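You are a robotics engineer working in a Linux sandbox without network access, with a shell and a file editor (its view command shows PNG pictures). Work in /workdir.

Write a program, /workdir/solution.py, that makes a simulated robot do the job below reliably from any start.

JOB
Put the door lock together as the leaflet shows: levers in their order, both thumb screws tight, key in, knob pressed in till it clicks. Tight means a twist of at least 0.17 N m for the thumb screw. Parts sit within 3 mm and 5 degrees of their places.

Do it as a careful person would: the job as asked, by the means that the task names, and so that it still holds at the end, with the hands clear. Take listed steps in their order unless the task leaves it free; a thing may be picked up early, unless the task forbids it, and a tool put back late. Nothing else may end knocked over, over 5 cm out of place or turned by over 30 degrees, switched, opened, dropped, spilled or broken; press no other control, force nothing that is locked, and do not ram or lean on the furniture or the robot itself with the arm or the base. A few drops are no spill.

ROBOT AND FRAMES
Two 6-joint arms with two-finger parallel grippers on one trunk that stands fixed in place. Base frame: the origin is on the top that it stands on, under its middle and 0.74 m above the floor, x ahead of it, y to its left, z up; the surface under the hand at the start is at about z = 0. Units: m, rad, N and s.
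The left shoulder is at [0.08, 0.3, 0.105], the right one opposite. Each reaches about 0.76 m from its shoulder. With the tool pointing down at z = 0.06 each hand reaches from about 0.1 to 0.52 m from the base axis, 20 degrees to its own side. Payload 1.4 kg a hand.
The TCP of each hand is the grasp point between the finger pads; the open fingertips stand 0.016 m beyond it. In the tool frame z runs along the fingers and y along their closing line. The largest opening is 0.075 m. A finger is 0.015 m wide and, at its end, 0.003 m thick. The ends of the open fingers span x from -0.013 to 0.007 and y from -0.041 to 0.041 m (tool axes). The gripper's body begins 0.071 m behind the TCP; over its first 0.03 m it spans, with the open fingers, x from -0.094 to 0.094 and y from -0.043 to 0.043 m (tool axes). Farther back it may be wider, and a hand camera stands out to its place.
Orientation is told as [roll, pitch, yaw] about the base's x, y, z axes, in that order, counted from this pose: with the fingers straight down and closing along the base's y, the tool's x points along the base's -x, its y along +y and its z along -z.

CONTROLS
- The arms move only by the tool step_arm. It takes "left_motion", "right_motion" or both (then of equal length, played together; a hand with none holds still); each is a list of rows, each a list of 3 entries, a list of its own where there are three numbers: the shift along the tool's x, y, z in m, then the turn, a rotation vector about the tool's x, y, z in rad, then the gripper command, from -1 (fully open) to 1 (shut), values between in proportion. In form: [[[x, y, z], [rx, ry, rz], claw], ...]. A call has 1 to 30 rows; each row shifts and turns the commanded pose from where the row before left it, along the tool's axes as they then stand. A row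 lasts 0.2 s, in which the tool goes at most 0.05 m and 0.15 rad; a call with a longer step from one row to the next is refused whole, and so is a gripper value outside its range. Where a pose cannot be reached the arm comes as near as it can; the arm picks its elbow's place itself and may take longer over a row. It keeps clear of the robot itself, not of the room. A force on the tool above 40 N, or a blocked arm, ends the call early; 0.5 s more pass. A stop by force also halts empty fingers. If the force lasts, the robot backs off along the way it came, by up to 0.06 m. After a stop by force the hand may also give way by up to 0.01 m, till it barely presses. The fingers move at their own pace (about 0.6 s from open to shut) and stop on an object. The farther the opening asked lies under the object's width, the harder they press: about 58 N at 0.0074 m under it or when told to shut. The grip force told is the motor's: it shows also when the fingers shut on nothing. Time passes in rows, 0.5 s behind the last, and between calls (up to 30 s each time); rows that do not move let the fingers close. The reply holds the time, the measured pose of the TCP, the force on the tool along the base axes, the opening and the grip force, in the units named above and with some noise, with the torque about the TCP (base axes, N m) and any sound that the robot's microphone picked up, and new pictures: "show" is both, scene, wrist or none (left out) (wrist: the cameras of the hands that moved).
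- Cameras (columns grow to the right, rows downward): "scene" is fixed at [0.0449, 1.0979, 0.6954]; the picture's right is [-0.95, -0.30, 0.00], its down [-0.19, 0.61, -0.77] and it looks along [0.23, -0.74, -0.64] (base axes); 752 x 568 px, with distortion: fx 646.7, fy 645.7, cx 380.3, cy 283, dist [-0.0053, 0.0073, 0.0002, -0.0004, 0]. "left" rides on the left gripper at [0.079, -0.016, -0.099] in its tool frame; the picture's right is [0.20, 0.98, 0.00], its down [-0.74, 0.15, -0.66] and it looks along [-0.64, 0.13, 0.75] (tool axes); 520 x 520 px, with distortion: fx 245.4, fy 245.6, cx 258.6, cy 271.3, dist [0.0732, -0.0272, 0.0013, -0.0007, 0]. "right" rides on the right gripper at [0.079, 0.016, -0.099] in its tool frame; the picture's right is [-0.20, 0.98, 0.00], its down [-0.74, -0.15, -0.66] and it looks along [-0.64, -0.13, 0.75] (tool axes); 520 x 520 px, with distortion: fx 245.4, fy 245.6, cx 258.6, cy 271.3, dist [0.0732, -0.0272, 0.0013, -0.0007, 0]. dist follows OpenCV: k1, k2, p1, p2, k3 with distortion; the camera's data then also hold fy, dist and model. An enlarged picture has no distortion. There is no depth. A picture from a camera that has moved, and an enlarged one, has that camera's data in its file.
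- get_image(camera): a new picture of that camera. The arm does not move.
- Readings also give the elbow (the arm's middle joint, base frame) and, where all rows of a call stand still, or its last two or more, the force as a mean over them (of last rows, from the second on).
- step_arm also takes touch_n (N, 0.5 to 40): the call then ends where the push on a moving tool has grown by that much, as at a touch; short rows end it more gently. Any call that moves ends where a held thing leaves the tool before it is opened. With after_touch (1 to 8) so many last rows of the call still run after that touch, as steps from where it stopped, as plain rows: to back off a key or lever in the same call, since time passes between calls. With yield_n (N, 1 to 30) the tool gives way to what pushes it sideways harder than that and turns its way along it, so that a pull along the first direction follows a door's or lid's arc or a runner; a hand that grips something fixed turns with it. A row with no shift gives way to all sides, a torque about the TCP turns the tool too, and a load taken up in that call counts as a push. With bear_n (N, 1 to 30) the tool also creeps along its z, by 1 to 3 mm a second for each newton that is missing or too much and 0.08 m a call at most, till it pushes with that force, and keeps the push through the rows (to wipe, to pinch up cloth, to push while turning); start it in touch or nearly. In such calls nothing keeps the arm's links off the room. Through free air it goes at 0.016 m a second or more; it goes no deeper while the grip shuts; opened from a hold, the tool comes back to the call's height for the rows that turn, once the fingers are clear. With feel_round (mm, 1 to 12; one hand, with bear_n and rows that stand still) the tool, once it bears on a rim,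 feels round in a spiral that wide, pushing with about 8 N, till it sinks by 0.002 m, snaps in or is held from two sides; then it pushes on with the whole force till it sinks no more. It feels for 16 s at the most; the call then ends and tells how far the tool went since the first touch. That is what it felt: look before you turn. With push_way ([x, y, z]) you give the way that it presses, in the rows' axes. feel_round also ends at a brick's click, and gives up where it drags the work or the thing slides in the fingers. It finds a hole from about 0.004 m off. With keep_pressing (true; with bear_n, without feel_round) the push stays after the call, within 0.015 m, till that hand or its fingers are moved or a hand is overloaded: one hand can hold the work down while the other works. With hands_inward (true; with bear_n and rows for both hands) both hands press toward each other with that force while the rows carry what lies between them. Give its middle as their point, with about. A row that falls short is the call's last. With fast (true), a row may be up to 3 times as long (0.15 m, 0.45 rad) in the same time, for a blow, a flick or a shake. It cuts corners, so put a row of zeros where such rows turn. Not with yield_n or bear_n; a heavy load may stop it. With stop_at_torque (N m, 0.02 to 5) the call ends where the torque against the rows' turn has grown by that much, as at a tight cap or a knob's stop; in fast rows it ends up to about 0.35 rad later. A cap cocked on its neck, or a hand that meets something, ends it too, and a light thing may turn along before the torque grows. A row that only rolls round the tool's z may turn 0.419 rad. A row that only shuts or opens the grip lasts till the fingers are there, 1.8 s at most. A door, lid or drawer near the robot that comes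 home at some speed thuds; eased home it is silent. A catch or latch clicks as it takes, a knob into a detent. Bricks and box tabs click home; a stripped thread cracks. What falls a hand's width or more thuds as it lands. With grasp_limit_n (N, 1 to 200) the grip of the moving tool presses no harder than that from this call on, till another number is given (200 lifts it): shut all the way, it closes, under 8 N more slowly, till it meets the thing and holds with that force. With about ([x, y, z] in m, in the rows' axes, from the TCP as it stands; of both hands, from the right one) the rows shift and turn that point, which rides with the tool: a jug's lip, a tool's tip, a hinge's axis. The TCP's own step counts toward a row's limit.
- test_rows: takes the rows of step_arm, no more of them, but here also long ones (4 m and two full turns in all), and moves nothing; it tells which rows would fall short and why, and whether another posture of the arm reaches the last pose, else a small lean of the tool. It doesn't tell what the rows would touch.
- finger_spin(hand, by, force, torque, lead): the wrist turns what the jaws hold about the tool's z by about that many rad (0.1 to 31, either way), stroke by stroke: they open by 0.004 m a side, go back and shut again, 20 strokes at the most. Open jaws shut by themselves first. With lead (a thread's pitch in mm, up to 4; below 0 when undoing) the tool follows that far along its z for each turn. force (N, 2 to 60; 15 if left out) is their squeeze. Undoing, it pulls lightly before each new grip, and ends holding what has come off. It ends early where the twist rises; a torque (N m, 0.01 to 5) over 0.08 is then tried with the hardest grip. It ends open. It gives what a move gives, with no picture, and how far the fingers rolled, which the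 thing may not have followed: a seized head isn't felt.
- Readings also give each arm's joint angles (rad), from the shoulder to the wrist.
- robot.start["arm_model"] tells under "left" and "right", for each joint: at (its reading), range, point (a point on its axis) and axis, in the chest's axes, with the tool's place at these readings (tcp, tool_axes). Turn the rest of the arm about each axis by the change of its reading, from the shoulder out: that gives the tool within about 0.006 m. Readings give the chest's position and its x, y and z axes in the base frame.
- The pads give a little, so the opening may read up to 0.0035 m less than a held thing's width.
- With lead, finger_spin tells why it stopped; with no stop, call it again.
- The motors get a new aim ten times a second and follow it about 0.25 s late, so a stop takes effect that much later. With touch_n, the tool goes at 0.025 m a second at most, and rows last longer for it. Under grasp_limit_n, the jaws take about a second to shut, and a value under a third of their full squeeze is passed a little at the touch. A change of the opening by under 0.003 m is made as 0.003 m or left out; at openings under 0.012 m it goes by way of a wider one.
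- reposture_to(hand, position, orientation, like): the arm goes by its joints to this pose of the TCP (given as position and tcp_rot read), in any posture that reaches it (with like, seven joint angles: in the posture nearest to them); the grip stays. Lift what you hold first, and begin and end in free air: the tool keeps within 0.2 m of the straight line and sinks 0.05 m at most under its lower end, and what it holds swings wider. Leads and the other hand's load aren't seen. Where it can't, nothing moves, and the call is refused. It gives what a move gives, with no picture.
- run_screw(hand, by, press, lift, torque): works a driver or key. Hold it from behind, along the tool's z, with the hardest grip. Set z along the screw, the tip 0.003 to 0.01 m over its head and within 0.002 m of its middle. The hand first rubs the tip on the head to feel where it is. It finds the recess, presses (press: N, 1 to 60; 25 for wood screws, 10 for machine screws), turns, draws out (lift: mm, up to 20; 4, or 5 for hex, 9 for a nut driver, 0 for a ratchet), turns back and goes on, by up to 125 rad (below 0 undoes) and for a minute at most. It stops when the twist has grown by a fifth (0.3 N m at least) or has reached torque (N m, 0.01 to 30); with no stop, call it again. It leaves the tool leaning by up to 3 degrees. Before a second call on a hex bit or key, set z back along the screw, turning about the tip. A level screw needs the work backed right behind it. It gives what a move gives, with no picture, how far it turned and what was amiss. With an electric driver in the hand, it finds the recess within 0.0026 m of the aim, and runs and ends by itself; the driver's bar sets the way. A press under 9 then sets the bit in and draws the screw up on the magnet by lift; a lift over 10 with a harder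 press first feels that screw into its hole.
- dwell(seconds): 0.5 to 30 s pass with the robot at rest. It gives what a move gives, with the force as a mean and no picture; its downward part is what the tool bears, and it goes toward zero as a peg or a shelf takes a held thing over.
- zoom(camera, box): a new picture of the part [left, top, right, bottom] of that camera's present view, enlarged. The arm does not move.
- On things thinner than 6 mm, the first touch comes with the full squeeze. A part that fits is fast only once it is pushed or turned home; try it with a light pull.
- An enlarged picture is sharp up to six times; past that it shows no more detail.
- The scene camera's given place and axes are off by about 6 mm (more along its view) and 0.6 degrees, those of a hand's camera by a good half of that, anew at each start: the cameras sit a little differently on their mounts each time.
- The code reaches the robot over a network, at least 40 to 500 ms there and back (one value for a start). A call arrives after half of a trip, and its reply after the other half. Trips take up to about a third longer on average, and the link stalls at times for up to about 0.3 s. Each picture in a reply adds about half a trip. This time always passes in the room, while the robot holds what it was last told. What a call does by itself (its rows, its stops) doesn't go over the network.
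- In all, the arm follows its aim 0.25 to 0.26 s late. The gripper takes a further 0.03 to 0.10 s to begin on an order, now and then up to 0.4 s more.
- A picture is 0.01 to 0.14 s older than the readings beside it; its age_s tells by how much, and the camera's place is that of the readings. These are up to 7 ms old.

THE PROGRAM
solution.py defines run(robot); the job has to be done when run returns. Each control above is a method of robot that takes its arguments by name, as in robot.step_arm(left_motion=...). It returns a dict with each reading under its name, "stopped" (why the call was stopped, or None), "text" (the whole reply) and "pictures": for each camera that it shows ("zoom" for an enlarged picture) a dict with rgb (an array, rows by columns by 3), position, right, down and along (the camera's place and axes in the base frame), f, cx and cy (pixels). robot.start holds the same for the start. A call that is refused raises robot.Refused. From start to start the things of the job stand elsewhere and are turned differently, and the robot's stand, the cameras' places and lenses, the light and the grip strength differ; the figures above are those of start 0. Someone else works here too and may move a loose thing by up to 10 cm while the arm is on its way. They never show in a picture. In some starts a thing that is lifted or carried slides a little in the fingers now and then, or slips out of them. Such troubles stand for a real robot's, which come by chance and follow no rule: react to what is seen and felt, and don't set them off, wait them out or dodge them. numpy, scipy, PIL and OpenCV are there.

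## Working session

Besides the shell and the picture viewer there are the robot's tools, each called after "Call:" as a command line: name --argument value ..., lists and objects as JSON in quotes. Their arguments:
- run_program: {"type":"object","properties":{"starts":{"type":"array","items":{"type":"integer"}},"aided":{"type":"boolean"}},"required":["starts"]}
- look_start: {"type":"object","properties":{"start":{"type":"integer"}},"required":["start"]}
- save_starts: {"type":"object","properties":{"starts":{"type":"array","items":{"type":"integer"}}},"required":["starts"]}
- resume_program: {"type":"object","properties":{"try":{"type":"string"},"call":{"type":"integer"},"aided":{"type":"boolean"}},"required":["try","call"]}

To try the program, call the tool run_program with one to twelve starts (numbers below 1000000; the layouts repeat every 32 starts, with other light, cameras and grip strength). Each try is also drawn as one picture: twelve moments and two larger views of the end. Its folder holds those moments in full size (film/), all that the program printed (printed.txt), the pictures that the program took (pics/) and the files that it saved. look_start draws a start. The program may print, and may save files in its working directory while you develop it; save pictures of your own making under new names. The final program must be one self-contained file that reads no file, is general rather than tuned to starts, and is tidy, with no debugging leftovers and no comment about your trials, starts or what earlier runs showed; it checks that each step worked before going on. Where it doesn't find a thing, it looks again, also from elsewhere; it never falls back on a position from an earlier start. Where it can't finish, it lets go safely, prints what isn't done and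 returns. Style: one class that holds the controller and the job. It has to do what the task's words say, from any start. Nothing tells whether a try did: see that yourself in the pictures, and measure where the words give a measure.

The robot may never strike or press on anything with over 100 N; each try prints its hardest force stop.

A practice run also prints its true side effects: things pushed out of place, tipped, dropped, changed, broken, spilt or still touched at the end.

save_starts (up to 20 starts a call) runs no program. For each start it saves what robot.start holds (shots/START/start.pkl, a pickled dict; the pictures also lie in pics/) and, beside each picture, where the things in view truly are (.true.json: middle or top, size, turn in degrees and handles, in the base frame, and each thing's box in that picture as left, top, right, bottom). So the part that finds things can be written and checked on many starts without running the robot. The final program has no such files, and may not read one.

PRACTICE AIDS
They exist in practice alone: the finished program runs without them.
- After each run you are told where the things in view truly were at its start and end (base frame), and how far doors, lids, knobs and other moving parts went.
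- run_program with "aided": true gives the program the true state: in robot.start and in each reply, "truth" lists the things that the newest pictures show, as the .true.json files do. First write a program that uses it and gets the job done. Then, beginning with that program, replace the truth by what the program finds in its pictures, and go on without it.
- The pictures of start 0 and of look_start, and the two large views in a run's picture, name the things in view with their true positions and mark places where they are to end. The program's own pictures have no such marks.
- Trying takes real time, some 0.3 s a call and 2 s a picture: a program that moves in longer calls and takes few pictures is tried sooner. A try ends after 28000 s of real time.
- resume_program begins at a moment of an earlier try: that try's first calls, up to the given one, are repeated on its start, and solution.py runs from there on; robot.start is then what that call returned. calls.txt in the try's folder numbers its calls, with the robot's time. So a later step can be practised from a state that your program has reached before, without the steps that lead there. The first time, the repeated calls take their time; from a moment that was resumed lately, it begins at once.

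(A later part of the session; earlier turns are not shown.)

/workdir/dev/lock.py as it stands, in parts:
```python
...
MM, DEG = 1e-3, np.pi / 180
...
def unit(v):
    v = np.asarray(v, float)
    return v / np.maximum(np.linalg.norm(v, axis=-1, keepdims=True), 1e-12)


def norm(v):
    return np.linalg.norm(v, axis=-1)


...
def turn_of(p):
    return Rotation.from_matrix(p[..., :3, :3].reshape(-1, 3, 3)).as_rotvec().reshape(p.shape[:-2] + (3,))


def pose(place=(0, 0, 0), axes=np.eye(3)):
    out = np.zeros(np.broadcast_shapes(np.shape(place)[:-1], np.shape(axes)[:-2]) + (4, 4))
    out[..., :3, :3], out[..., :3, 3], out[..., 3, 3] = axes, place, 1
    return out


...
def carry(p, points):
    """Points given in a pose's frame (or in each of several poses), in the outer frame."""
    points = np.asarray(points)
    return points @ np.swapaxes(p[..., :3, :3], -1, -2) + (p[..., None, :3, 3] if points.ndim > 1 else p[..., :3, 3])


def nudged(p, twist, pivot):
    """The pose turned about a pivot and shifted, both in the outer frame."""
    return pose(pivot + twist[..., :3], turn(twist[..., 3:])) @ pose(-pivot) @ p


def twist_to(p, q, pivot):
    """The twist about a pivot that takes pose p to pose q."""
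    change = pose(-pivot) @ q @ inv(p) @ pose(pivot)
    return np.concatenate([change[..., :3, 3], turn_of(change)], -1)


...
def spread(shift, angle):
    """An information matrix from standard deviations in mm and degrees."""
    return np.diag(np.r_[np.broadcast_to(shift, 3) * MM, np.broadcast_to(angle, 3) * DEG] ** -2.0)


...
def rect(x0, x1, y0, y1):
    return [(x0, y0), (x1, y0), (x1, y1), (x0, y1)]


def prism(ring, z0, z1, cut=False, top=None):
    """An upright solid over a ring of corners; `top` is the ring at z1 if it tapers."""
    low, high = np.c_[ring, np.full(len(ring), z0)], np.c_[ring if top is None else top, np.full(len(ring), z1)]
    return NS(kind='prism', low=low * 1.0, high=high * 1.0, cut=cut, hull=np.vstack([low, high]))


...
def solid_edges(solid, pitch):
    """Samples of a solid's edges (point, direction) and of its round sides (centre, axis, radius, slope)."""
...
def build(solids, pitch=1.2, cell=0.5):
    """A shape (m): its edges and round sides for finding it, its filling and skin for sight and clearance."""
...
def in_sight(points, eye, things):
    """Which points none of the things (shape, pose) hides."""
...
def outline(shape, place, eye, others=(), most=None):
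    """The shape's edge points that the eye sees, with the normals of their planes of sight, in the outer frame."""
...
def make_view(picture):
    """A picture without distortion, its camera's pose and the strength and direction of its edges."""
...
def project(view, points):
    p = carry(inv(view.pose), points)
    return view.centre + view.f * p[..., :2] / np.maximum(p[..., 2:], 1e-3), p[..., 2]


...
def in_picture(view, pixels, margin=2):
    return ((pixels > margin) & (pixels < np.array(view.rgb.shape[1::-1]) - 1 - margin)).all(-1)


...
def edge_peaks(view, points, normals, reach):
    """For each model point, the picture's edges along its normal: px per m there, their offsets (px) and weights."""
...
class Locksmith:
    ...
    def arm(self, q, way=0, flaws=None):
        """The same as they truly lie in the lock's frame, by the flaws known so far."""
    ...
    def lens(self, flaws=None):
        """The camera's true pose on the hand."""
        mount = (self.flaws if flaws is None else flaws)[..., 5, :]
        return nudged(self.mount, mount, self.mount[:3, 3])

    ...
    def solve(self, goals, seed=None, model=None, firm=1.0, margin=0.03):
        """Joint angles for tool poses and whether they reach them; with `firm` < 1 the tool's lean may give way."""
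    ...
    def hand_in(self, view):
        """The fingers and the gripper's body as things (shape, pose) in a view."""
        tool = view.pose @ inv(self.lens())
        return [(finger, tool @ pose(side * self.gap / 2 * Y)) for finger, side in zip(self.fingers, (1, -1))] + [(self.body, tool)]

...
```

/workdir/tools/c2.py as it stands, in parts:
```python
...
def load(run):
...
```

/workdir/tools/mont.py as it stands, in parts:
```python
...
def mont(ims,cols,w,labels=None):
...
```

```bash
cd /workdir && cat dev/dbg.py dev/fitgeo.py tools/mont.py; head -30 view/summ.txt; ls runs
```

```text
import sys,pickle; sys.path.insert(0,'/workdir/dev'); sys.path.insert(0,'/workdir/tools')
from vis import *
from mont import mont
np.set_printoptions(precision=2,suppress=True,linewidth=200)
def draw(view,items,others=(),scale=1,gamma=1.0,crop=None):
    im=(255*(view.rgb[...,::-1]/255.)**gamma).astype(np.uint8)
    im=cv2.resize(im,None,fx=scale,fy=scale,interpolation=cv2.INTER_CUBIC); allp=[]
    for k,(sh,p) in enumerate(items):
        pts,_=outline(sh,p,view.pose[:3,3],list(others)+[it for j,it in enumerate(items) if j!=k]); px=(project(view,pts)[0]+.5)*scale-.5
        if k==0: allp=px
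        for x,y in px:
            if abs(x)<1e4 and abs(y)<1e4: cv2.circle(im,(int(x*16),int(y*16)),12,[(0,0,255),(0,255,0),(255,0,255),(255,255,0)][k%4],-1,cv2.LINE_AA,4)
    if crop and len(allp):
        c=(allp.min(0)+allp.max(0))/2; h=int((allp.max(0)-allp.min(0)).max()/2+crop); im=cv2.getRectSubPix(im,(2*h,2*h),tuple(c))
    return im
def ortho(view,place,xr,yr,z,res=8,grid=10,gamma=1.0):
    xs=np.arange(xr[0],xr[1],1/res); ys=np.arange(yr[1],yr[0],-1/res)
    P=np.stack([*np.meshgrid(xs,ys),np.full((len(ys),len(xs)),z)],-1)*MM
    im=cv2.remap(view.rgb[...,::-1].copy(),project(view,carry(place,P))[0].astype(np.float32),None,cv2.INTER_CUBIC)
    im=(255*(im/255.)**gamma).astype(np.uint8); o=im.copy()
    for x in range(int(np.ceil(xr[0]/grid))*grid,xr[1],grid):
        u=int((x-xr[0])*res); cv2.line(o,(u,0),(u,9999),(0,255,255),1); cv2.putText(im,str(x),(u+1,10),0,.4,(0,0,255),1);cv2.putText(o,str(x),(u+1,10),0,.4,(0,0,255),1)
    for y in range(int(np.ceil(yr[0]/grid))*grid,yr[1],grid):
        v=int((yr[1]-y)*res); cv2.line(o,(0,v),(9999,v),(0,255,255),1); cv2.putText(im,str(y),(0,v-1),0,.4,(0,0,255),1);cv2.putText(o,str(y),(0,v-1),0,.4,(0,0,255),1)
    return cv2.addWeighted(im,.75,o,.25,0)
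def tp(t,dz=0): return pose(np.array(t['centre'])+[0,0,dz],turn(Z*np.radians(t['yaw'])))
def save(im): cv2.imwrite('/workdir/view/m.jpg',im,[cv2.IMWRITE_JPEG_QUALITY,90])
def pp(p): return np.r_[p[:3,3]*1e3,np.degrees(turn_of(p))]
from dbg import *
from scipy.spatial import cKDTree
def raw(solids,pitch):
    e,s=(np.vstack(x) for x in zip(*(solid_edges(k,pitch) for k in solids))); return e,s
def rawpts(es,eye):
    e,s=es; P=[e[:,:3]*MM]
    if len(s):
        centre,axis,radius,slope=s[:,:3]*MM,s[:,3:6],s[:,6]*MM,s[:,7]
        h=np.sum((eye-centre)*axis,1); out=eye-centre-h[:,None]*axis
        cos=(radius-slope*h)/np.maximum(np.linalg.norm(out,axis=1),1e-9)
        for sg in (1,-1):
            side=cos[:,None]*unit(out)+sg*np.sqrt(1-np.minimum(cos**2,1))[:,None]*np.cross(axis,unit(out)); P.append(centre+radius[:,None]*side)
    return np.vstack(P)
def fitgeo(fn,par,free,obs,widths=(4,3,2,2,1.5,1,1,.7,.7),pitch=1.0,cell=.5,sig=1.0,prior=None,quiet=False):
    """obs: list of NS(view(s), pose, others, prior, expected)"""
    par=dict(par); p0=dict(par); k=len(free)
    for width in widths:
        sh=build(fn(NS(**par)),pitch,cell); base=raw(fn(NS(**par)),pitch); pert=[]
        for n in free:
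            for d in (1e-3,-1e-3):
                r=raw(fn(NS(**{**par,n:par[n]+d})),pitch)
                if r[0].shape==base[0].shape and r[1].shape==base[1].shape: break
            else: r=base
            pert.append((r,d))
        D=[]
        for o in obs:
            rows=[];offs=[];ws=[];pivot=carry(o.pose,sh.middle)
            for v in o.views:
                eye=v.pose[:3,3]; pts,nr=outline(sh,o.pose,eye,getattr(v,'others',()))
                if hasattr(v,'only'): m=v.only(pts); pts,nr=pts[m],nr[m]
                keep,gain,off,w=edge_peaks(v,pts,nr,14)
                if not keep.any(): continue
                e=carry(inv(o.pose),eye); b=rawpts(base,e); idx=cKDTree(b).query(carry(inv(o.pose),pts))[1]; nl=nr@o.pose[:3,:3]
                G=np.array([np.sum((rawpts(r,e)[idx]-b[idx])/d*nl,1) for r,d in pert]).T.reshape(len(pts),k)
                rows.append(np.c_[nr,np.cross(pts-pivot,nr),G][keep]*gain[:,None]);offs.append(off);ws.append(w)
            D.append((np.vstack(rows),np.vstack(offs),np.vstack(ws),pivot))
        n=len(obs); x=np.zeros(6*n+k)
        for it in range(6):
            H=np.zeros((len(x),)*2); g=np.zeros(len(x)); sc=[]
            for i,(A,off,w,pivot) in enumerate(D):
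                ix=np.r_[6*i:6*i+6,6*n:6*n+k]; miss=off-(A@x[ix])[:,None]
                like=w*np.exp(-.5*(miss/width)**2); s=like/(like.sum(1,keepdims=True)+.15)
                H[np.ix_(ix,ix)]+=(A.T*s.sum(1))@A/(2*width)**2; g[ix]+=A.T@(s*miss).sum(1)/(2*width)**2
                o=obs[i]; pr=getattr(o,'prior',spread(10,5)); pull=twist_to(o.pose,getattr(o,'expected',o.pose),pivot)
                H[np.ix_(ix[:6],ix[:6])]+=pr; g[ix[:6]]+=pr@(pull-x[ix[:6]])
                sc.append((w*np.exp(-.5*(miss/1.2)**2)).max(1).mean())
            ix=np.arange(6*n,6*n+k); H[ix,ix]+=1/sig**2; g[ix]+=(np.array([p0[f]-par[f] for f in free])-x[ix])/sig**2
            x+=np.linalg.solve(H,g)
        for i,o in enumerate(obs): o.pose=nudged(o.pose,x[6*i:6*i+6],D[i][3]); o.score=sc[i]
        for f,d in zip(free,x[6*n:]): par[f]+=d
    sd=np.sqrt(np.diag(np.linalg.inv(H)))[6*n:]
    if not quiet: print('scores',np.round(sc,2)); print(', '.join('%s=%.2f%s'%(f,par[f],'(%.1f)'%s if s>.1 else '') for f,s in zip(free,sd)))
    return par,build(fn(NS(**par)),pitch,cell)
def scene_obs(name,runs=('005_start2','005_start9','005_start14','005_start22')):
    for r in runs:
        things,out=pickle.load(open(f'/workdir/runs/{r}/zooms.pkl','rb'))
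        for t,p in out:
            if name in t['name']: yield t,make_view(p)
def hand_obs(name,runs=('007_start14','007_start22')):
    for r in runs:
        tr,sh=pickle.load(open(f'/workdir/runs/{r}/shots.pkl','rb'))
        for s in sh:
            if name in s['tag']: yield [t for t in tr if name in t['name']][0],make_view(s['zoom'])
def locate(v,sh,p,reach=.02,angs=(-3,0,3),ds=(-.005,0,.005),prior=spread(15,3),n=4):
    eye=v.pose[:3,3]; m=carry(p,sh.middle)
    H=[nudged(p,np.r_[unit(m-eye)*d,Z*np.radians(a)],m) for a in angs for d in ds]
    return max((refine([v],sh,q,prior,widths=(6,4,3,2,1,.7)) for _,q in slide(v,sh,H,reach,shrink=3)[:n]),key=lambda f:f.score)
import sys,cv2,numpy as np
def mont(ims,cols,w,labels=None):
    out=[]
    h=int(w*ims[0].shape[0]/ims[0].shape[1])
    for i,im in enumerate(ims):
        s=min(w/im.shape[1],h/im.shape[0])
        r=cv2.resize(im,None,fx=s,fy=s,interpolation=cv2.INTER_AREA)[:h,:w]
        t=np.zeros((h,w,3),np.uint8); t[:r.shape[0],:r.shape[1]]=r
        if labels: cv2.putText(t,str(labels[i]),(3,14),0,0.5,(0,0,255),1,cv2.LINE_AA)
        out.append(t)
    while len(out)%cols: out.append(np.zeros_like(out[0]))
    return np.vstack([np.hstack(out[i:i+cols]) for i in range(0,len(out),cols)])
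if __name__=='__main__':
    o,cols,w=sys.argv[1],int(sys.argv[2]),int(sys.argv[3]); fs=sys.argv[4:]
    cv2.imwrite(o,mont([cv2.imread(f) for f in fs],cols,w,[f.split('/')[1][-9:]+'/'+f.split('/')[-1][:-4] if f.count('/')>1 else f.split('/')[-1][:-4] for f in fs]))
0 L [0.3972, 0.2942, 0.1141] [-0.01, 0.012, 0.002] R [0.3983, -0.2944, 0.1216] cam [0.0449 1.0979 0.6954] 646.7 (568, 752, 3) 245.4 (520, 520, 3) [0.0001, -0.0001, 0.1051]
1 L [0.1863, 0.6296, 0.1107] [0.003, 0.009, 0.016] R [0.3987, -0.2953, 0.1224] cam [-0.1407 -0.5605  0.7634] 717.0 (568, 752, 3) 245.4 (520, 520, 3) [-0.0001, -0.0001, 0.105]
2 L [0.1859, 0.6295, 0.109] [0.003, 0.011, 0.019] R [0.3982, -0.2949, 0.1216] cam [-0.0946 -0.2856  1.0382] 741.7 (568, 752, 3) 245.4 (520, 520, 3) [0.0002, 0.0001, 0.105]
3 L [0.3977, 0.2941, 0.1139] [-0.01, 0.01, 0.004] R [0.3986, -0.2944, 0.1219] cam [-0.5701  0.9983  1.0607] 750.6 (568, 752, 3) 245.4 (520, 520, 3) [0.0002, -0.0, 0.1049]
4 L [0.3976, 0.2942, 0.1144] [-0.011, 0.01, 0.003] R [0.3982, -0.2949, 0.1218] cam [-0.0382  1.3034  0.9327] 750.6 (568, 752, 3) 245.4 (520, 520, 3) [0.0001, -0.0, 0.105]
5 L [0.3979, 0.2934, 0.1145] [-0.012, 0.01, 0.004] R [0.3983, -0.2951, 0.122] cam [-0.0463  0.3959  1.1517] 580.9 (568, 752, 3) 245.4 (520, 520, 3) [-0.0001, 0.0, 0.105]
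6 L [0.1862, 0.6296, 0.1018] [0.004, 0.009, 0.015] R [0.3978, -0.2945, 0.1212] cam [-0.163  -0.2437  1.0256] 743.2 (568, 752, 3) 245.4 (520, 520, 3) [-0.0, 0.0001, 0.105]
7 L [0.3977, 0.2943, 0.1095] [-0.014, 0.007, 0.005] R [0.3979, -0.2949, 0.1215] cam [-0.2283  1.207   0.9874] 750.6 (568, 752, 3) 245.4 (520, 520, 3) [-0.0001, 0.0002, 0.1049]
8 L [0.3976, 0.2943, 0.1135] [-0.011, 0.011, 0.002] R [0.3982, -0.2946, 0.1218] cam [-0.5547  1.0547  0.9759] 750.6 (568, 752, 3) 245.4 (520, 520, 3) [0.0001, 0.0002, 0.105]
9 L [0.3978, 0.2941, 0.1148] [-0.012, 0.011, 0.005] R [0.3981, -0.2946, 0.1221] cam [-0.0266  0.9079  0.7996] 663.7 (568, 752, 3) 245.4 (520, 520, 3) [-0.0001, 0.0, 0.105]
10 L [0.3973, 0.2943, 0.1143] [-0.011, 0.014, 0.003] R [0.3986, -0.2952, 0.1217] cam [-0.073   1.2868  0.9531] 750.6 (568, 752, 3) 245.4 (520, 520, 3) [-0.0002, 0.0001, 0.1051]
11 L [0.1863, 0.63, 0.1088] [0.005, 0.009, 0.019] R [0.3977, -0.2942, 0.1221] cam [-0.0512 -0.4217  0.9707] 750.6 (568, 752, 3) 245.4 (520, 520, 3) [0.0, 0.0001, 0.105]
12 L [0.3977, 0.2945, 0.1137] [-0.01, 0.011, 0.005] R [0.3986, -0.2941, 0.1217] cam [-0.2272  0.7412  0.9529] 654.3 (568, 752, 3) 245.4 (520, 520, 3) [0.0001, 0.0002, 0.105]
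13 L [0.3971, 0.2948, 0.1102] [-0.012, 0.01, 0.005] R [0.3984, -0.2938, 0.1217] cam [-0.0097  1.3911  0.8658] 750.6 (568, 752, 3) 245.4 (520, 520, 3) [-0.0, -0.0, 0.1051]
14 L [0.3971, 0.2944, 0.1149] [-0.012, 0.012, 0.003] R [0.3977, -0.2942, 0.1224] cam [0.0183 0.957  0.8238] 684.5 (568, 752, 3) 245.4 (520, 520, 3) [-0.0, 0.0001, 0.1051]
15 L [0.3978, 0.2938, 0.1136] [-0.014, 0.012, 0.004] R [0.3984, -0.2945, 0.1218] cam [-0.0848  0.8795  0.8227] 661.6 (568, 752, 3) 245.4 (520, 520, 3) [-0.0001, -0.0001, 0.105]
16 L [0.3974, 0.2942, 0.1107] [-0.01, 0.014, 0.005] R [0.3991, -0.2948, 0.1213] cam [-0.3902  0.9264  1.1962] 750.6 (568, 752, 3) 245.4 (520, 520, 3) [0.0002, 0.0001, 0.105]
17 L [0.398, 0.2938, 0.1158] [-0.012, 0.01, 0.005] R [0.3981, -0.2949, 0.1231] cam [-0.0867 -0.4672  0.9002] 750.6 (568, 752, 3) 245.4 (520, 520, 3) [-0.0001, 0.0, 0.1049]
18 L [0.3974, 0.2944, 0.1145] [-0.01, 0.01, 0.005] R [0.3977, -0.2944, 0.1216] cam [-0.2814  1.2006  0.9942] 750.6 (568, 752, 3) 245.4 (520, 520, 3) [0.0, -0.0, 0.105]
19 L [0.3973, 0.2943, 0.1142] [-0.012, 0.012, 0.005] R [0.3983, -0.2953, 0.1217] cam [-0.2341  1.1071  1.0955] 750.6 (568, 752, 3) 245.4 (520, 520, 3) [-0.0, -0.0001, 0.105]
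20 L [0.1863, 0.6292, 0.1099] [0.004, 0.009, 0.016] R [0.3976, -0.2944, 0.1223] cam [-0.2371 -0.5062  0.763 ] 750.6 (568, 752, 3) 245.4 (520, 520, 3) [-0.0001, 0.0002, 0.1051]
21 L [0.3978, 0.2938, 0.1147] [-0.01, 0.011, 0.005] R [0.3987, -0.2949, 0.1217] cam [-0.0759  1.0502  0.7205] 644.8 (568, 752, 3) 245.4 (520, 520, 3) [-0.0001, 0.0, 0.105]
22 L [0.1865, 0.63, 0.1116] [0.004, 0.007, 0.016] R [0.3981, -0.2951, 0.124] cam [-0.0739 -0.4939  0.8292] 692.0 (568, 752, 3) 245.4 (520, 520, 3) [-0.0, -0.0001, 0.105]
23 L [0.3972, 0.2942, 0.1141] [-0.012, 0.014, 0.005] R [0.3984, -0.2948, 0.1219] cam [-0.5448  1.1195  0.9778] 750.6 (568, 752, 3) 245.4 (520, 520, 3) [-0.0001, 0.0002, 0.105]
24 L [0.3979, 0.2946, 0.1144] [-0.009, 0.013, 0.007] R [0.3977, -0.2943, 0.1222] cam [0.0629 0.9909 0.8224] 729.7 (568, 752, 3) 245.4 (520, 520, 3) [-0.0, 0.0, 0.105]
25 L [0.3975, 0.2939, 0.1079] [-0.01, 0.01, 0.005] R [0.3987, -0.2947, 0.1212] cam [0.0653 1.1084 0.7182] 648.0 (568, 752, 3) 245.4 (520, 520, 3) [0.0, 0.0001, 0.105]
26 L [0.3981, 0.2934, 0.1133] [-0.012, 0.009, 0.004] R [0.399, -0.2956, 0.1222] cam [-0.1583  1.0264  0.7541] 660.7 (568, 752, 3) 245.4 (520, 520, 3) [-0.0, 0.0001, 0.1049]
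27 L [0.1859, 0.6291, 0.1093] [0.004, 0.01, 0.018] R [0.398, -0.2967, 0.1224] cam [-0.2456 -0.4807  0.7285] 710.0 (568, 752, 3) 245.4 (520, 520, 3) [0.0001, 0.0001, 0.1051]
28 L [0.3984, 0.294, 0.11] [-0.011, 0.009, 0.002] R [0.3986, -0.2946, 0.1221] cam [0.1336 0.9474 0.8458] 613.2 (568, 752, 3) 245.4 (520, 520, 3) [-0.0001, 0.0001, 0.105]
29 L [0.3974, 0.2943, 0.1206] [-0.011, 0.012, 0.005] R [0.3973, -0.2947, 0.1265] cam [-0.2376  1.333   1.4314] 750.6 (568, 752, 3) 245.4 (520, 520, 3) [-0.0, -0.0001, 0.1048]
002_start1
004_start1
005_start14
005_start2
005_start22
005_start9
006_start0
007_start14
007_start22
008_start22
009_start27
010_start25
011_start2
011_start9
012_start2
012_start5
013_start2
014_start0
014_start1
```

```bash
cd /workdir && cat > dev/d.py <<'E'
import sys,pickle,glob,time; sys.path.insert(0,'/workdir/dev'); sys.path.insert(0,'/workdir/tools')
from lock import *
from mont import mont
np.set_printoptions(precision=2,suppress=True,linewidth=200)
def draw(view,items=(),others=(),scale=1,gamma=1.0,crop=None,rad=10):
    im=(255*(view.rgb[...,::-1]/255.)**gamma).astype(np.uint8)
    im=cv2.resize(im,None,fx=scale,fy=scale,interpolation=cv2.INTER_CUBIC); allp=[]
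    items=list(items)
    for k,(sh,p) in enumerate(items):
        pts,_=outline(sh,p,view.pose[:3,3],list(others)+[it for j,it in enumerate(items) if j!=k and not it[0].members])
        if not len(pts): continue
        px,d=project(view,pts); px=((px+.5)*scale-.5)[d>.01]
        if k==0: allp=px
        for x,y in px:
            if abs(x)<1e4 and abs(y)<1e4: cv2.circle(im,(int(x*16),int(y*16)),rad,[(0,0,255),(0,255,0),(255,0,255),(255,255,0)][k%4],-1,cv2.LINE_AA,4)
    if crop and len(allp):
        c=(allp.min(0)+allp.max(0))/2; h=int((allp.max(0)-allp.min(0)).max()/2+crop); im=cv2.getRectSubPix(im,(2*h,2*h),tuple(c))
    return im
def ortho(view,place,xr,yr,z,res=8,grid=10,gamma=1.0):
    xs=np.arange(xr[0],xr[1],1/res); ys=np.arange(yr[1],yr[0],-1/res)
    P=np.stack([*np.meshgrid(xs,ys),np.full((len(ys),len(xs)),z)],-1)*MM
    im=cv2.remap(view.rgb[...,::-1].copy(),project(view,carry(place,P))[0].astype(np.float32),None,cv2.INTER_CUBIC)
    im=(255*(im/255.)**gamma).astype(np.uint8); o=im.copy()
    if not grid: return im
    for x in range(int(np.ceil(xr[0]/grid))*grid,xr[1],grid):
        u=int((x-xr[0])*res); cv2.line(o,(u,0),(u,9999),(0,255,255),1); cv2.putText(im,str(x),(u+1,10),0,.4,(0,0,255),1);cv2.putText(o,str(x),(u+1,10),0,.4,(0,0,255),1)
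    for y in range(int(np.ceil(yr[0]/grid))*grid,yr[1],grid):
        v=int((yr[1]-y)*res); cv2.line(o,(0,v),(9999,v),(0,255,255),1); cv2.putText(im,str(y),(0,v-1),0,.4,(0,0,255),1);cv2.putText(o,str(y),(0,v-1),0,.4,(0,0,255),1)
    return cv2.addWeighted(im,.75,o,.25,0)
def save(im,n='m'): cv2.imwrite('/workdir/view/%s.jpg'%n,im,[cv2.IMWRITE_JPEG_QUALITY,88])
def pp(p): return np.r_[p[:3,3]*1e3,np.degrees(turn_of(p))]
def survey(start):
    f=sorted(glob.glob('/workdir/runs/*_start%d/survey.pkl'%start))[-1]; D=NS(**pickle.load(open(f,'rb')))
    s=Locksmith(NS(start=D.start)); s.stand,s.flaws,s.sightings,s.mount_seen=D.stand,D.flaws,D.sightings,D.mount_seen
    D.s=s; D.views=[]
    for o in D.out:
        v=make_view(o['pic']); v.raw=v.pose; v.q=o['q']; v.way=o['way']; v.tag=o['tag']; v.thing=o.get('thing'); v.gap=o['gap']
        v.pose=o['pose'] if o['tag']=='cal' else s.arm(v.q,v.way)[0]@s.lens(); D.views.append(v)
    return D
E
python - <<'E'
import sys; sys.path.insert(0,'/workdir/dev')
from d import *
D=survey(0)
print(D.flaws*1e3, D.mount_seen[0]*1e3)
save(mont([draw(v,[(D.s.case,np.eye(4))]) for v in D.views],6,320,[v.tag for v in D.views]))
print(D.views[0].rgb.shape, list(D.truth), D.truth['lock parts board'])
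E
```

```text
[[ -5.38   6.42  -4.83  26.34 -15.54 -32.95]
 [ -1.83   8.99   1.59  -4.4   -2.28  -1.82]
 [  0.    17.95   4.78  32.03  23.19  -0.24]
 [  1.51  -0.31  -0.56  -0.53   0.1   -2.35]
 [  5.81  -1.14  -1.35  -1.1   -7.16   3.42]
 [ -2.13   1.23   2.79  -0.11   4.19   2.36]] [-2.18  1.52  3.13 -0.45  0.63  2.5 ]
(520, 520, 3) ['latch bolt', 'spindle follower', 'coil spring', 'dead bolt', 'brass lock lever', 'copper lock lever', 'blued lock lever', 'lock cover', 'door key', 'thumb screw', 'door knob', 'lock case', 'lock parts board', 'striped cloth', 'door lock leaflet'] [{'name': 'lock parts board', 'centre': [0.33, 0.25, 0.026], 'size': [0.8, 0.33, 0.052], 'yaw': -90.0, 'tilt': 0, 'foot_top_z': [0.0, 0.052]}]
```

View /workdir/view/m.jpg

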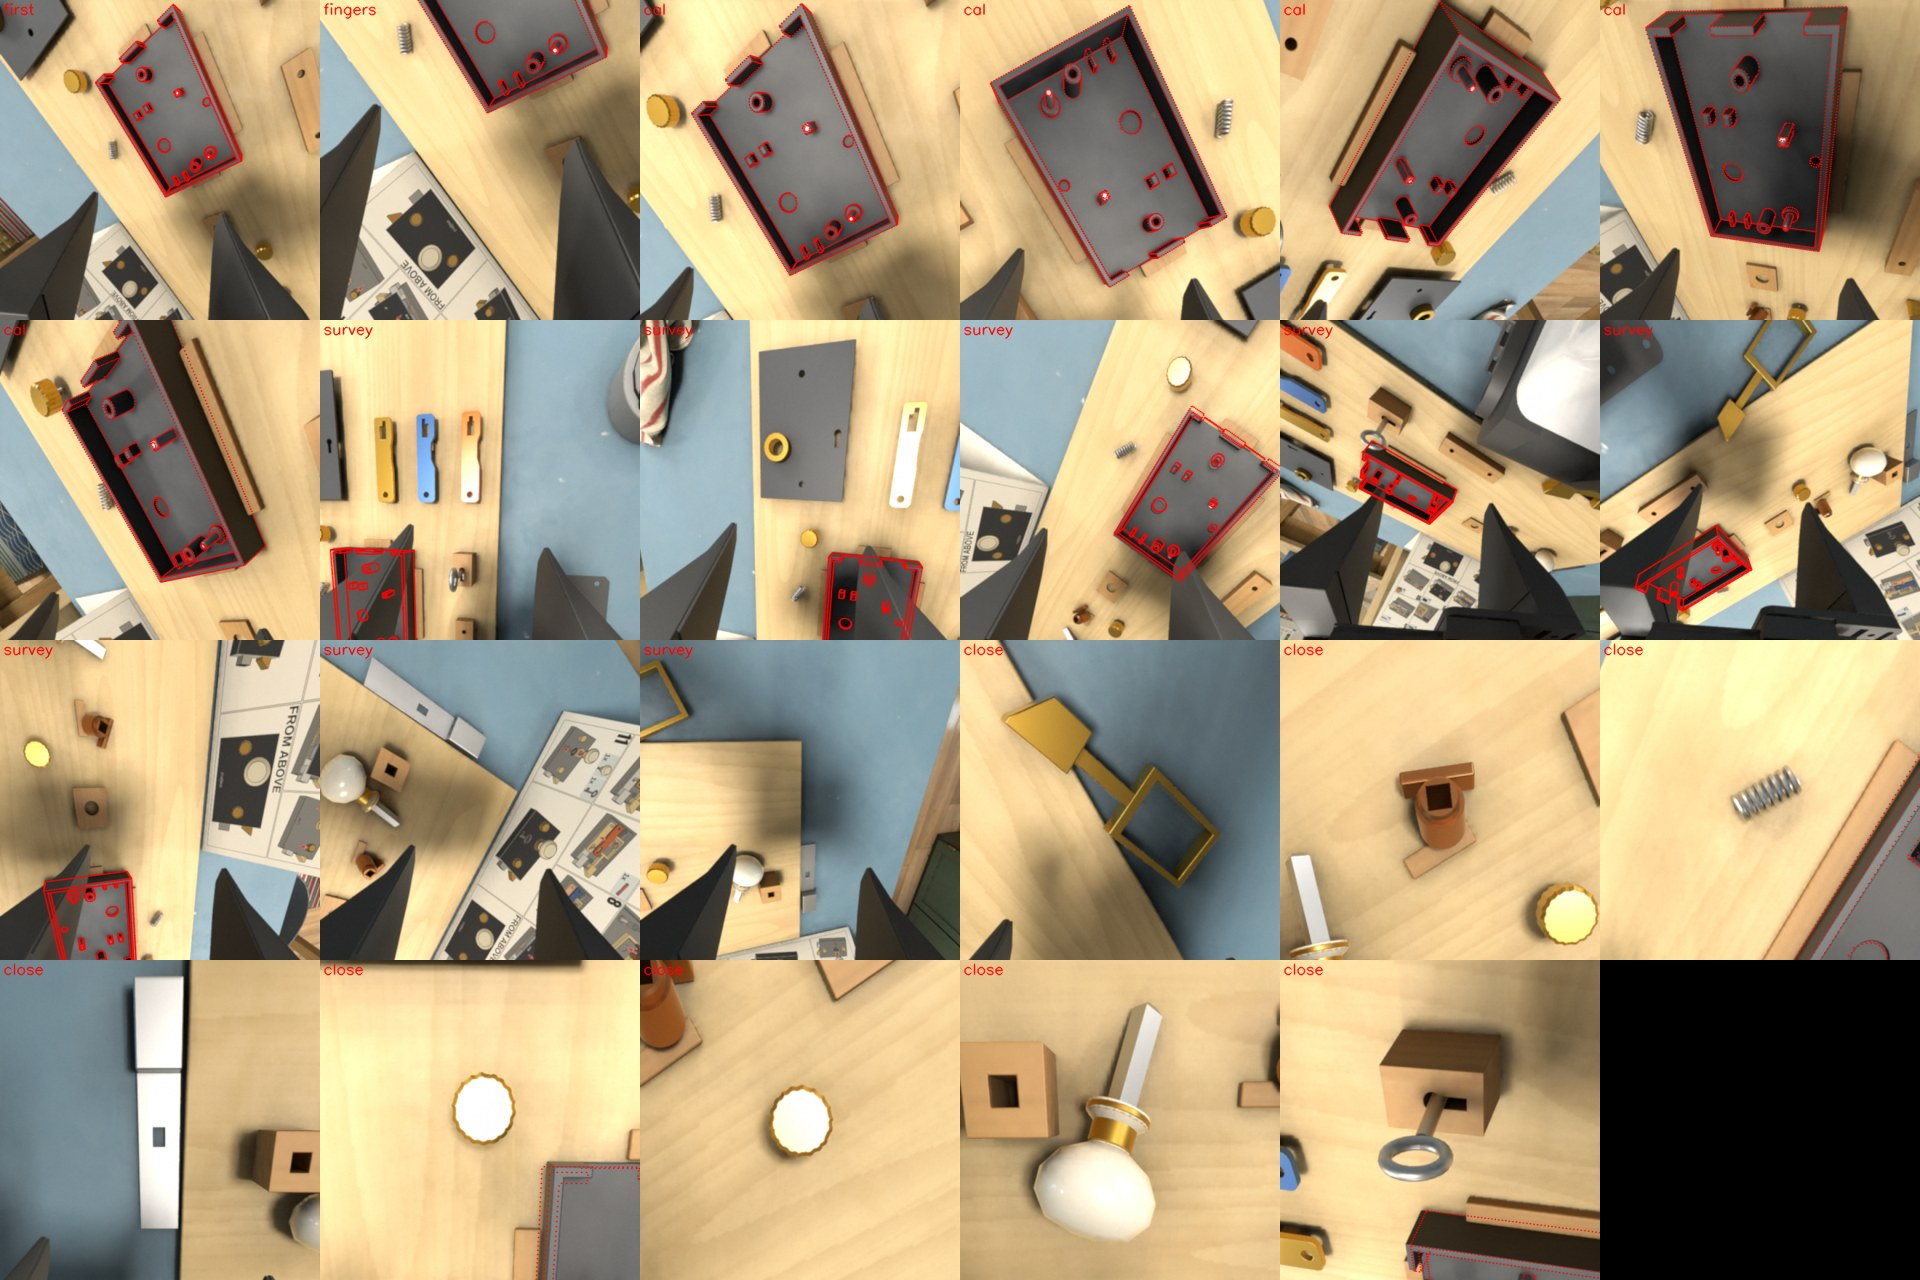

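```bash
cd /workdir && python - <<'E'
import sys; sys.path.insert(0,'/workdir/dev')
from d import *
import collections
N=collections.defaultdict(set)
for i in range(32):
    import json
    for f in glob.glob(f'shots/{i}/**/*.true.json',recursive=True):
        J=json.load(open(f)); J=J if isinstance(J,list) else J.get('things',J)
        for t in J: N[t['name']].add((i,))
print({k:len(v) for k,v in N.items()})
D=survey(0); D1=survey(1)
ims=[]
# mosaic on the board top
def mosaic(D,z,xr=(-420,420),yr=(-190,190),res=2.2):
    xs=np.arange(xr[0],xr[1],1/res); ys=np.arange(yr[1],yr[0],-1/res)
    P=np.stack([*np.meshgrid(xs,ys),np.full((len(ys),len(xs)),z)],-1)*MM
    best=np.zeros(P.shape[:2]); out=np.zeros(P.shape,np.uint8)
    for v in D.views:
        px,d=project(v,P); w=in_picture(v,px)*(d>0)*(unit(v.pose[:3,3]-P)[...,2])**4*v.f**.3
        sub=P[::6,::6]; D.s.gap=v.gap; vis=in_sight(sub.reshape(-1,3),v.pose[:3,3],D.s.hand_in(v)).reshape(sub.shape[:2])
        w=w*cv2.erode(cv2.resize(vis.astype(np.uint8),P.shape[1::-1]),np.ones((25,25)))
        im=cv2.remap(v.rgb[...,::-1].copy(),px.astype(np.float32),None,cv2.INTER_LINEAR); m=w>best; out[m]=im[m]; best[m]=w[m]
    for x in range(-400,401,50): u=int((x-xr[0])*res); cv2.putText(out,str(x),(u,10),0,.4,(0,0,255),1); cv2.line(out,(u,0),(u,20),(0,0,255))
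    for y in range(-150,151,50): u=int((yr[1]-y)*res); cv2.putText(out,str(y),(0,u),0,.4,(0,0,255),1); cv2.line(out,(0,u),(20,u),(0,0,255))
    return out
save(np.vstack([mosaic(D,4),mosaic(D1,4)]))
E
```

```text
{'latch bolt': 32, 'spindle follower': 32, 'coil spring': 32, 'dead bolt': 32, 'brass lock lever': 32, 'copper lock lever': 28, 'blued lock lever': 31, 'lock cover': 32, 'door key': 26, 'thumb screw': 32, 'door knob': 31, 'lock case': 32, 'lock parts board': 32, 'striped cloth': 32, 'door lock leaflet': 28}
```

View /workdir/view/m.jpg

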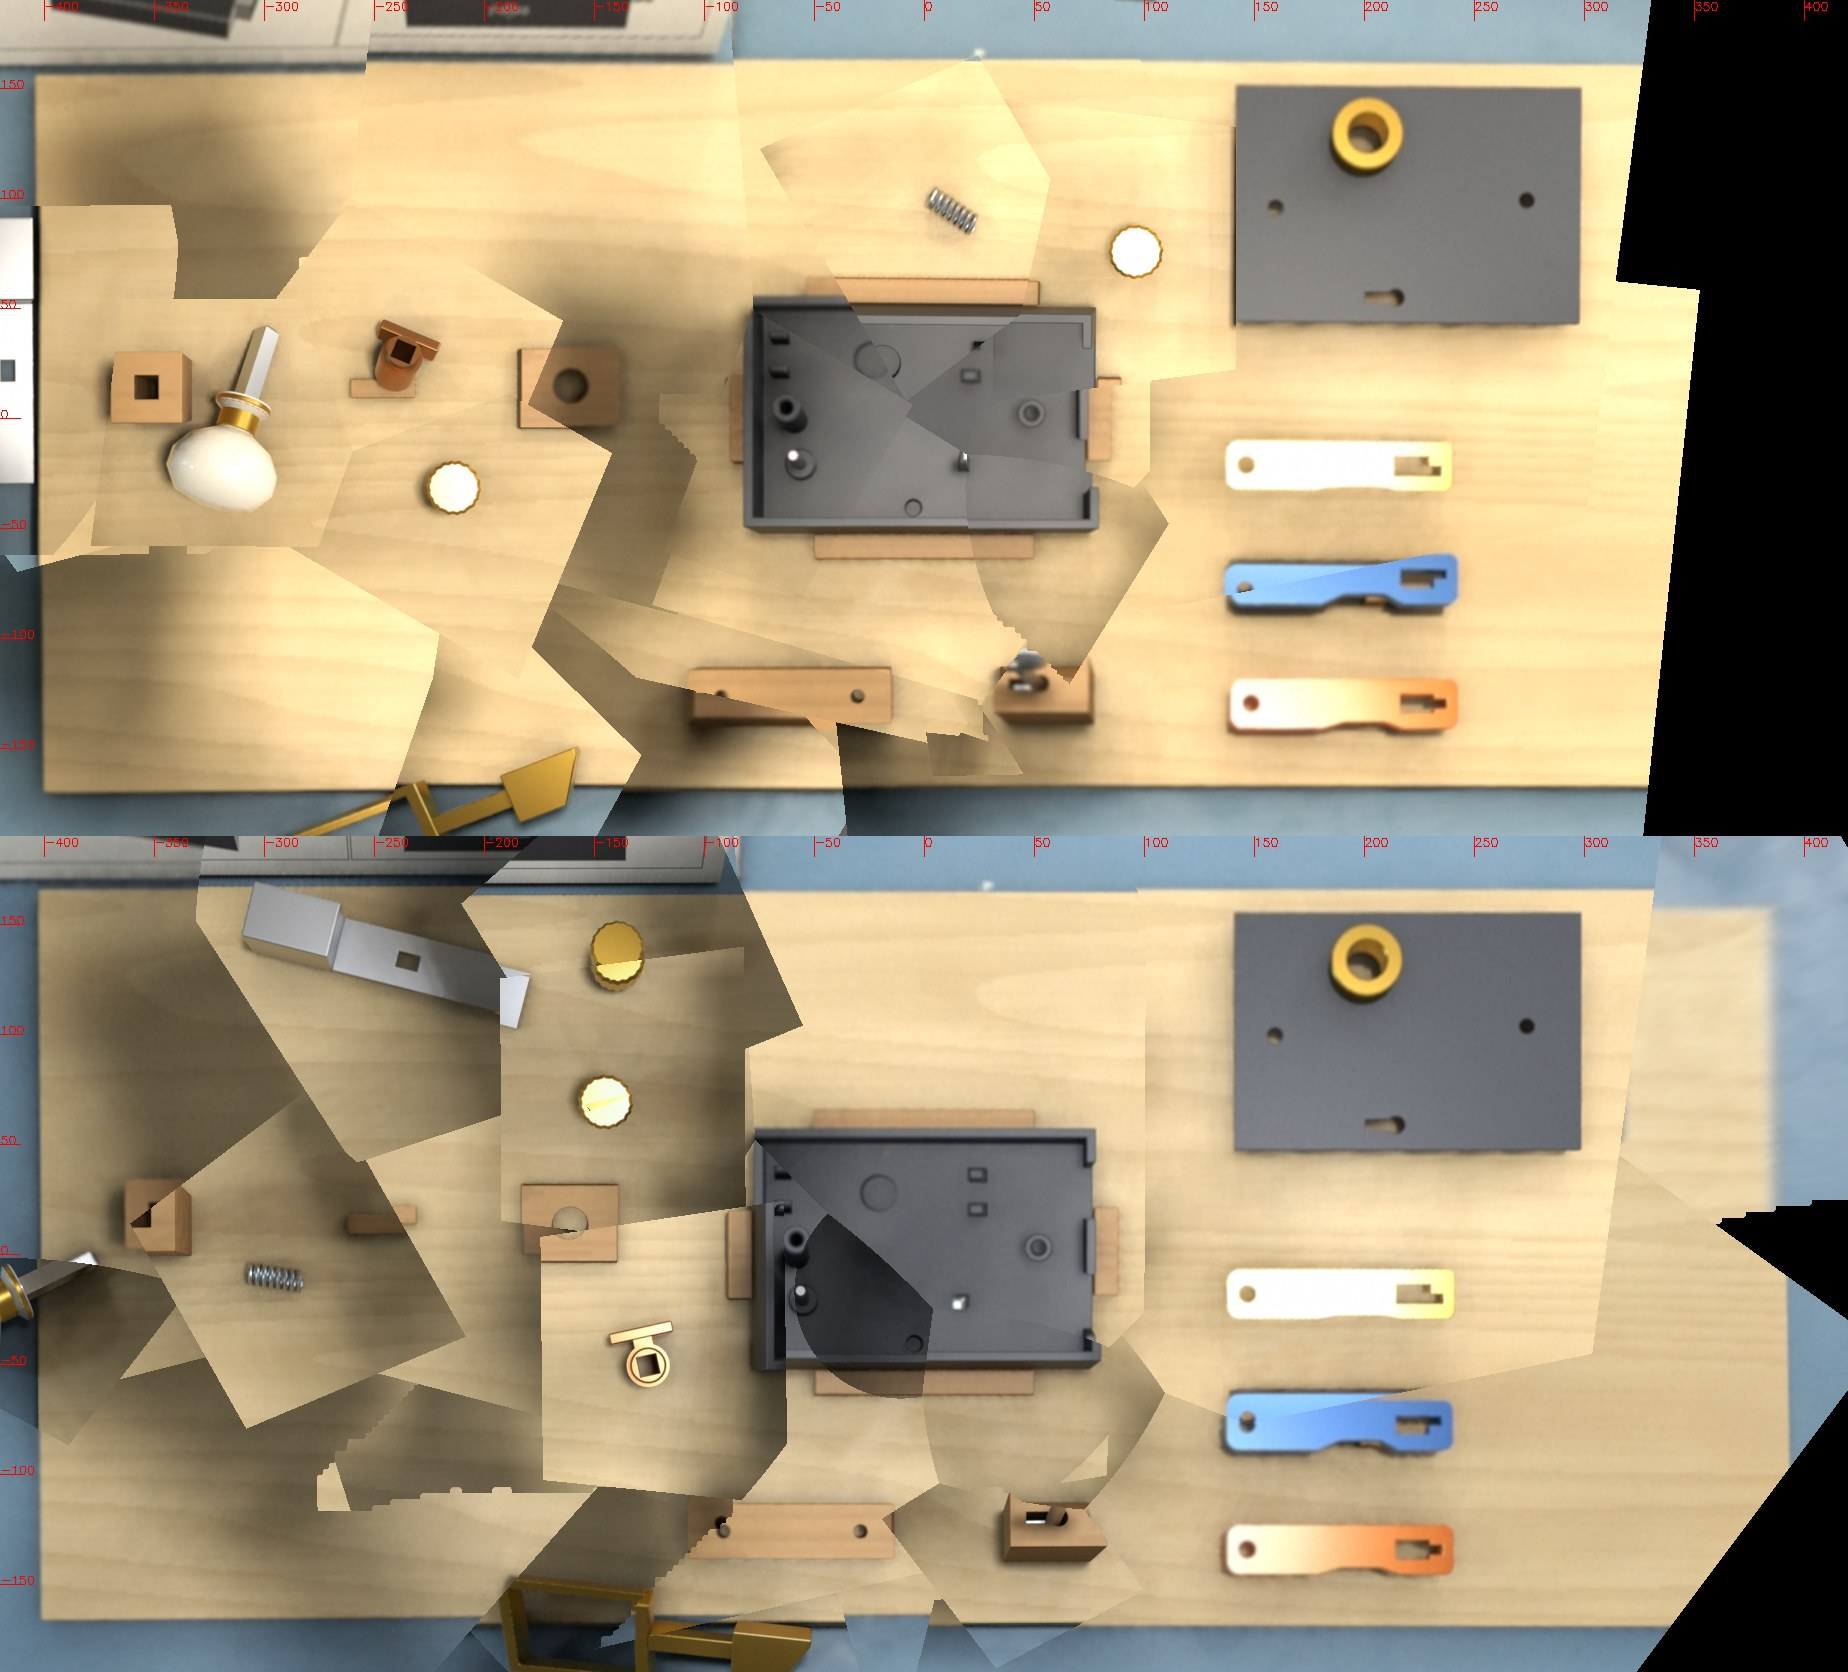

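```bash
cd /workdir && cat > dev/fit2.py <<'E'
from d import *
def raw(solids,pitch):
    e,s=(np.vstack(x) for x in zip(*(solid_edges(k,pitch) for k in solids))); return e,s
def rawpts(es,eye):
    e,s=es; P=[e[:,:3]*MM]
    if len(s):
        centre,axis,radius,slope=s[:,:3]*MM,s[:,3:6],s[:,6]*MM,s[:,7]
        h=np.sum((eye-centre)*axis,1); out=eye-centre-h[:,None]*axis
        cos=(radius-slope*h)/np.maximum(norm(out),1e-9)
        for sg in (1,-1):
            side=cos[:,None]*unit(out)+sg*np.sqrt(1-np.minimum(cos**2,1))[:,None]*np.cross(axis,unit(out)); P.append(centre+radius[:,None]*side)
    return np.vstack(P)
def fitgeo(fn,par,free,obs,widths=(4,3,2,2,1.5,1,1,.7,.7),pitch=1.0,cell=.5,sig=1.0,quiet=False):
    """obs: list of NS(view, pose, others, prior, expected)"""
    par=dict(par); p0=dict(par); k=len(free)
    for o in obs: o.expected=getattr(o,'expected',o.pose)
    for width in widths:
        sh=build(fn(NS(**par)),pitch,cell); base=raw(fn(NS(**par)),pitch); pert=[]
        for n in free:
            for d in (1e-3,-1e-3):
                r=raw(fn(NS(**{**par,n:par[n]+d})),pitch)
                if r[0].shape==base[0].shape and r[1].shape==base[1].shape: break
            else: r=base
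            pert.append((r,d))
        D=[];O=[]
        for o in obs:
            v=o.view; pivot=carry(o.expected,sh.middle); eye=v.pose[:3,3]; pts,nr=outline(sh,o.pose,eye,getattr(o,'others',()))
            px,dd=project(v,pts); m=in_picture(v,px)&(dd>0); pts,nr=pts[m],nr[m]
            if len(pts)<15: continue
            gain,off,w=edge_peaks(v,pts,nr,14)
            e=carry(inv(o.pose),eye); b=rawpts(base,e); idx=cKDTree(b).query(carry(inv(o.pose),pts))[1]; nl=nr@o.pose[:3,:3]
            G=np.array([np.sum((rawpts(r,e)[idx]-b[idx])/d*nl,1) for r,d in pert]).T.reshape(len(pts),k)
            D.append((np.c_[nr,np.cross(pts-pivot,nr),G]*gain[:,None],off,w,pivot)); O.append(o)
        n=len(O); x=np.zeros(6*n+k)
        for it in range(6):
            H=np.zeros((len(x),)*2); g=np.zeros(len(x)); sc=[]
            for i,(A,off,w,pivot) in enumerate(D):
                ix=np.r_[6*i:6*i+6,6*n:6*n+k]; miss=off-(A@x[ix])[:,None]
                like=w*np.exp(-.5*(miss/width)**2); s=like/(like.sum(1,keepdims=True)+.15)
                H[np.ix_(ix,ix)]+=(A.T*s.sum(1))@A/(2*width)**2; g[ix]+=A.T@(s*miss).sum(1)/(2*width)**2
                o=O[i]; pr=getattr(o,'prior',spread(10,5)); pull=twist_to(o.pose,o.expected,pivot)
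                H[np.ix_(ix[:6],ix[:6])]+=pr; g[ix[:6]]+=pr@(pull-x[ix[:6]])
                sc.append((w*np.exp(-.5*(miss/1.2)**2)).max(1).mean())
            ix=np.arange(6*n,6*n+k); H[ix,ix]+=1/sig**2; g[ix]+=(np.array([p0[f]-par[f] for f in free])-x[ix])/sig**2
            x+=np.linalg.solve(H,g)
        for i,o in enumerate(O): o.pose=nudged(o.pose,x[6*i:6*i+6],D[i][3]); o.score=sc[i]
        for f,d in zip(free,x[6*n:]): par[f]+=d
    sd=np.sqrt(np.diag(np.linalg.inv(H)))[6*n:]
    if not quiet: print('scores',np.round(sc,2)); print(', '.join('%s=%.2f%s'%(f,par[f],'(%.1f)'%s if s>.1 else '') for f,s in zip(free,sd)))
    return par,build(fn(NS(**par)),pitch,cell),O
E
cat > tools/g_fix.py <<'E'
import sys; sys.path.insert(0,'/workdir/dev')
from fit2 import *
Ds=[survey(0),survey(1)]
def obs():
    O=[]
    for D in Ds:
        for v in D.views:
            D.s.gap=v.gap; O.append(NS(view=v,pose=np.eye(4),prior=spread(1 if v.tag=='cal' else 2,.2),others=D.s.hand_in(v)+[(D.s.case,np.eye(4))]))
    return O
F=dict(knob=(-351,15,15,15,40),batten=(-246,14,15,4,2),plate=(-161,14,22,17,3),rack=(-60,-125,46,12,14),key=(55,-125,18,11,28),b1=(0,58,50,5,6),b2=(0,-58,50,5,6),b3=(82,0,5,20,6),b4=(-82,0,5,20,6))
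it=[]
for n,(x,y,a,b,h) in F.items():
    print(n,end=' ')
    par,sh,O=fitgeo(lambda p:[prism(rect(p.x-p.a,p.x+p.a,p.y-p.b,p.y+p.b),0,p.h)],dict(x=x,y=y,a=a,b=b,h=h),'xyabh',obs(),widths=(5,4,3,3,2,1.5,1,1),pitch=1.5,cell=1,sig=4)
    it.append((sh,np.eye(4)))
D=Ds[0]; save(mont([draw(v,it,[(D.s.case,np.eye(4))],scale=2,rad=12) for v in [D.views[i] for i in (4,5,7,10,11,12,13,22)]],4,500))
E
python tools/g_fix.py 2>&1 | grep -v Warn | cut -c1-200
```

```text
knob scores [0.13 0.42 0.74 0.45 0.78 0.75 0.64 0.68 0.63 0.61 0.75 0.31]
x=-347.85(0.6), y=13.63(0.6), a=13.95, b=13.86, h=39.08(0.3)
batten Traceback (most recent call last):
  File "/workdir/tools/g_fix.py", line 14, in <module>
    par,sh,O=fitgeo(lambda p:[prism(rect(p.x-p.a,p.x+p.a,p.y-p.b,p.y+p.b),0,p.h)],dict(x=x,y=y,a=a,b=b,h=h),'xyabh',obs(),widths=(5,4,3,3,2,1.5,1,1),pitch=1.5,cell=1,sig=4)
             ~~~~~~^^^^^^^^^^^^^^^^^^^^^^^^^^^^^^^^^^^^^^^^^^^^^^^^^^^^^^^^^^^^^^^^^^^^^^^^^^^^^^^^^^^^^^^^^^^^^^^^^^^^^^^^^^^^^^^^^^^^^^^^^^^^^^^^^^^^^^^^^^^^^^^^^^^^^^^^^
  File "/workdir/dev/fit2.py", line 18, in fitgeo
    sh=build(fn(NS(**par)),pitch,cell); base=raw(fn(NS(**par)),pitch); pert=[]
  File "/workdir/dev/lock.py", line 187, in build
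    shape.tree, shape.skin = cKDTree(thinned(skin, MM)), thinned(skin, 3 * MM)
                                     ~~~~~~~^^^^^^^^^^
  File "/workdir/dev/lock.py", line 192, in thinned
    cells = np.floor((points - points.min(0)) / spacing).astype(np.int64)
                               ~~~~~~~~~~^^^
    return umr_minimum(a, axis, None, out, keepdims, initial, where)
ValueError: zero-size array to reduction operation minimum which has no identity
```

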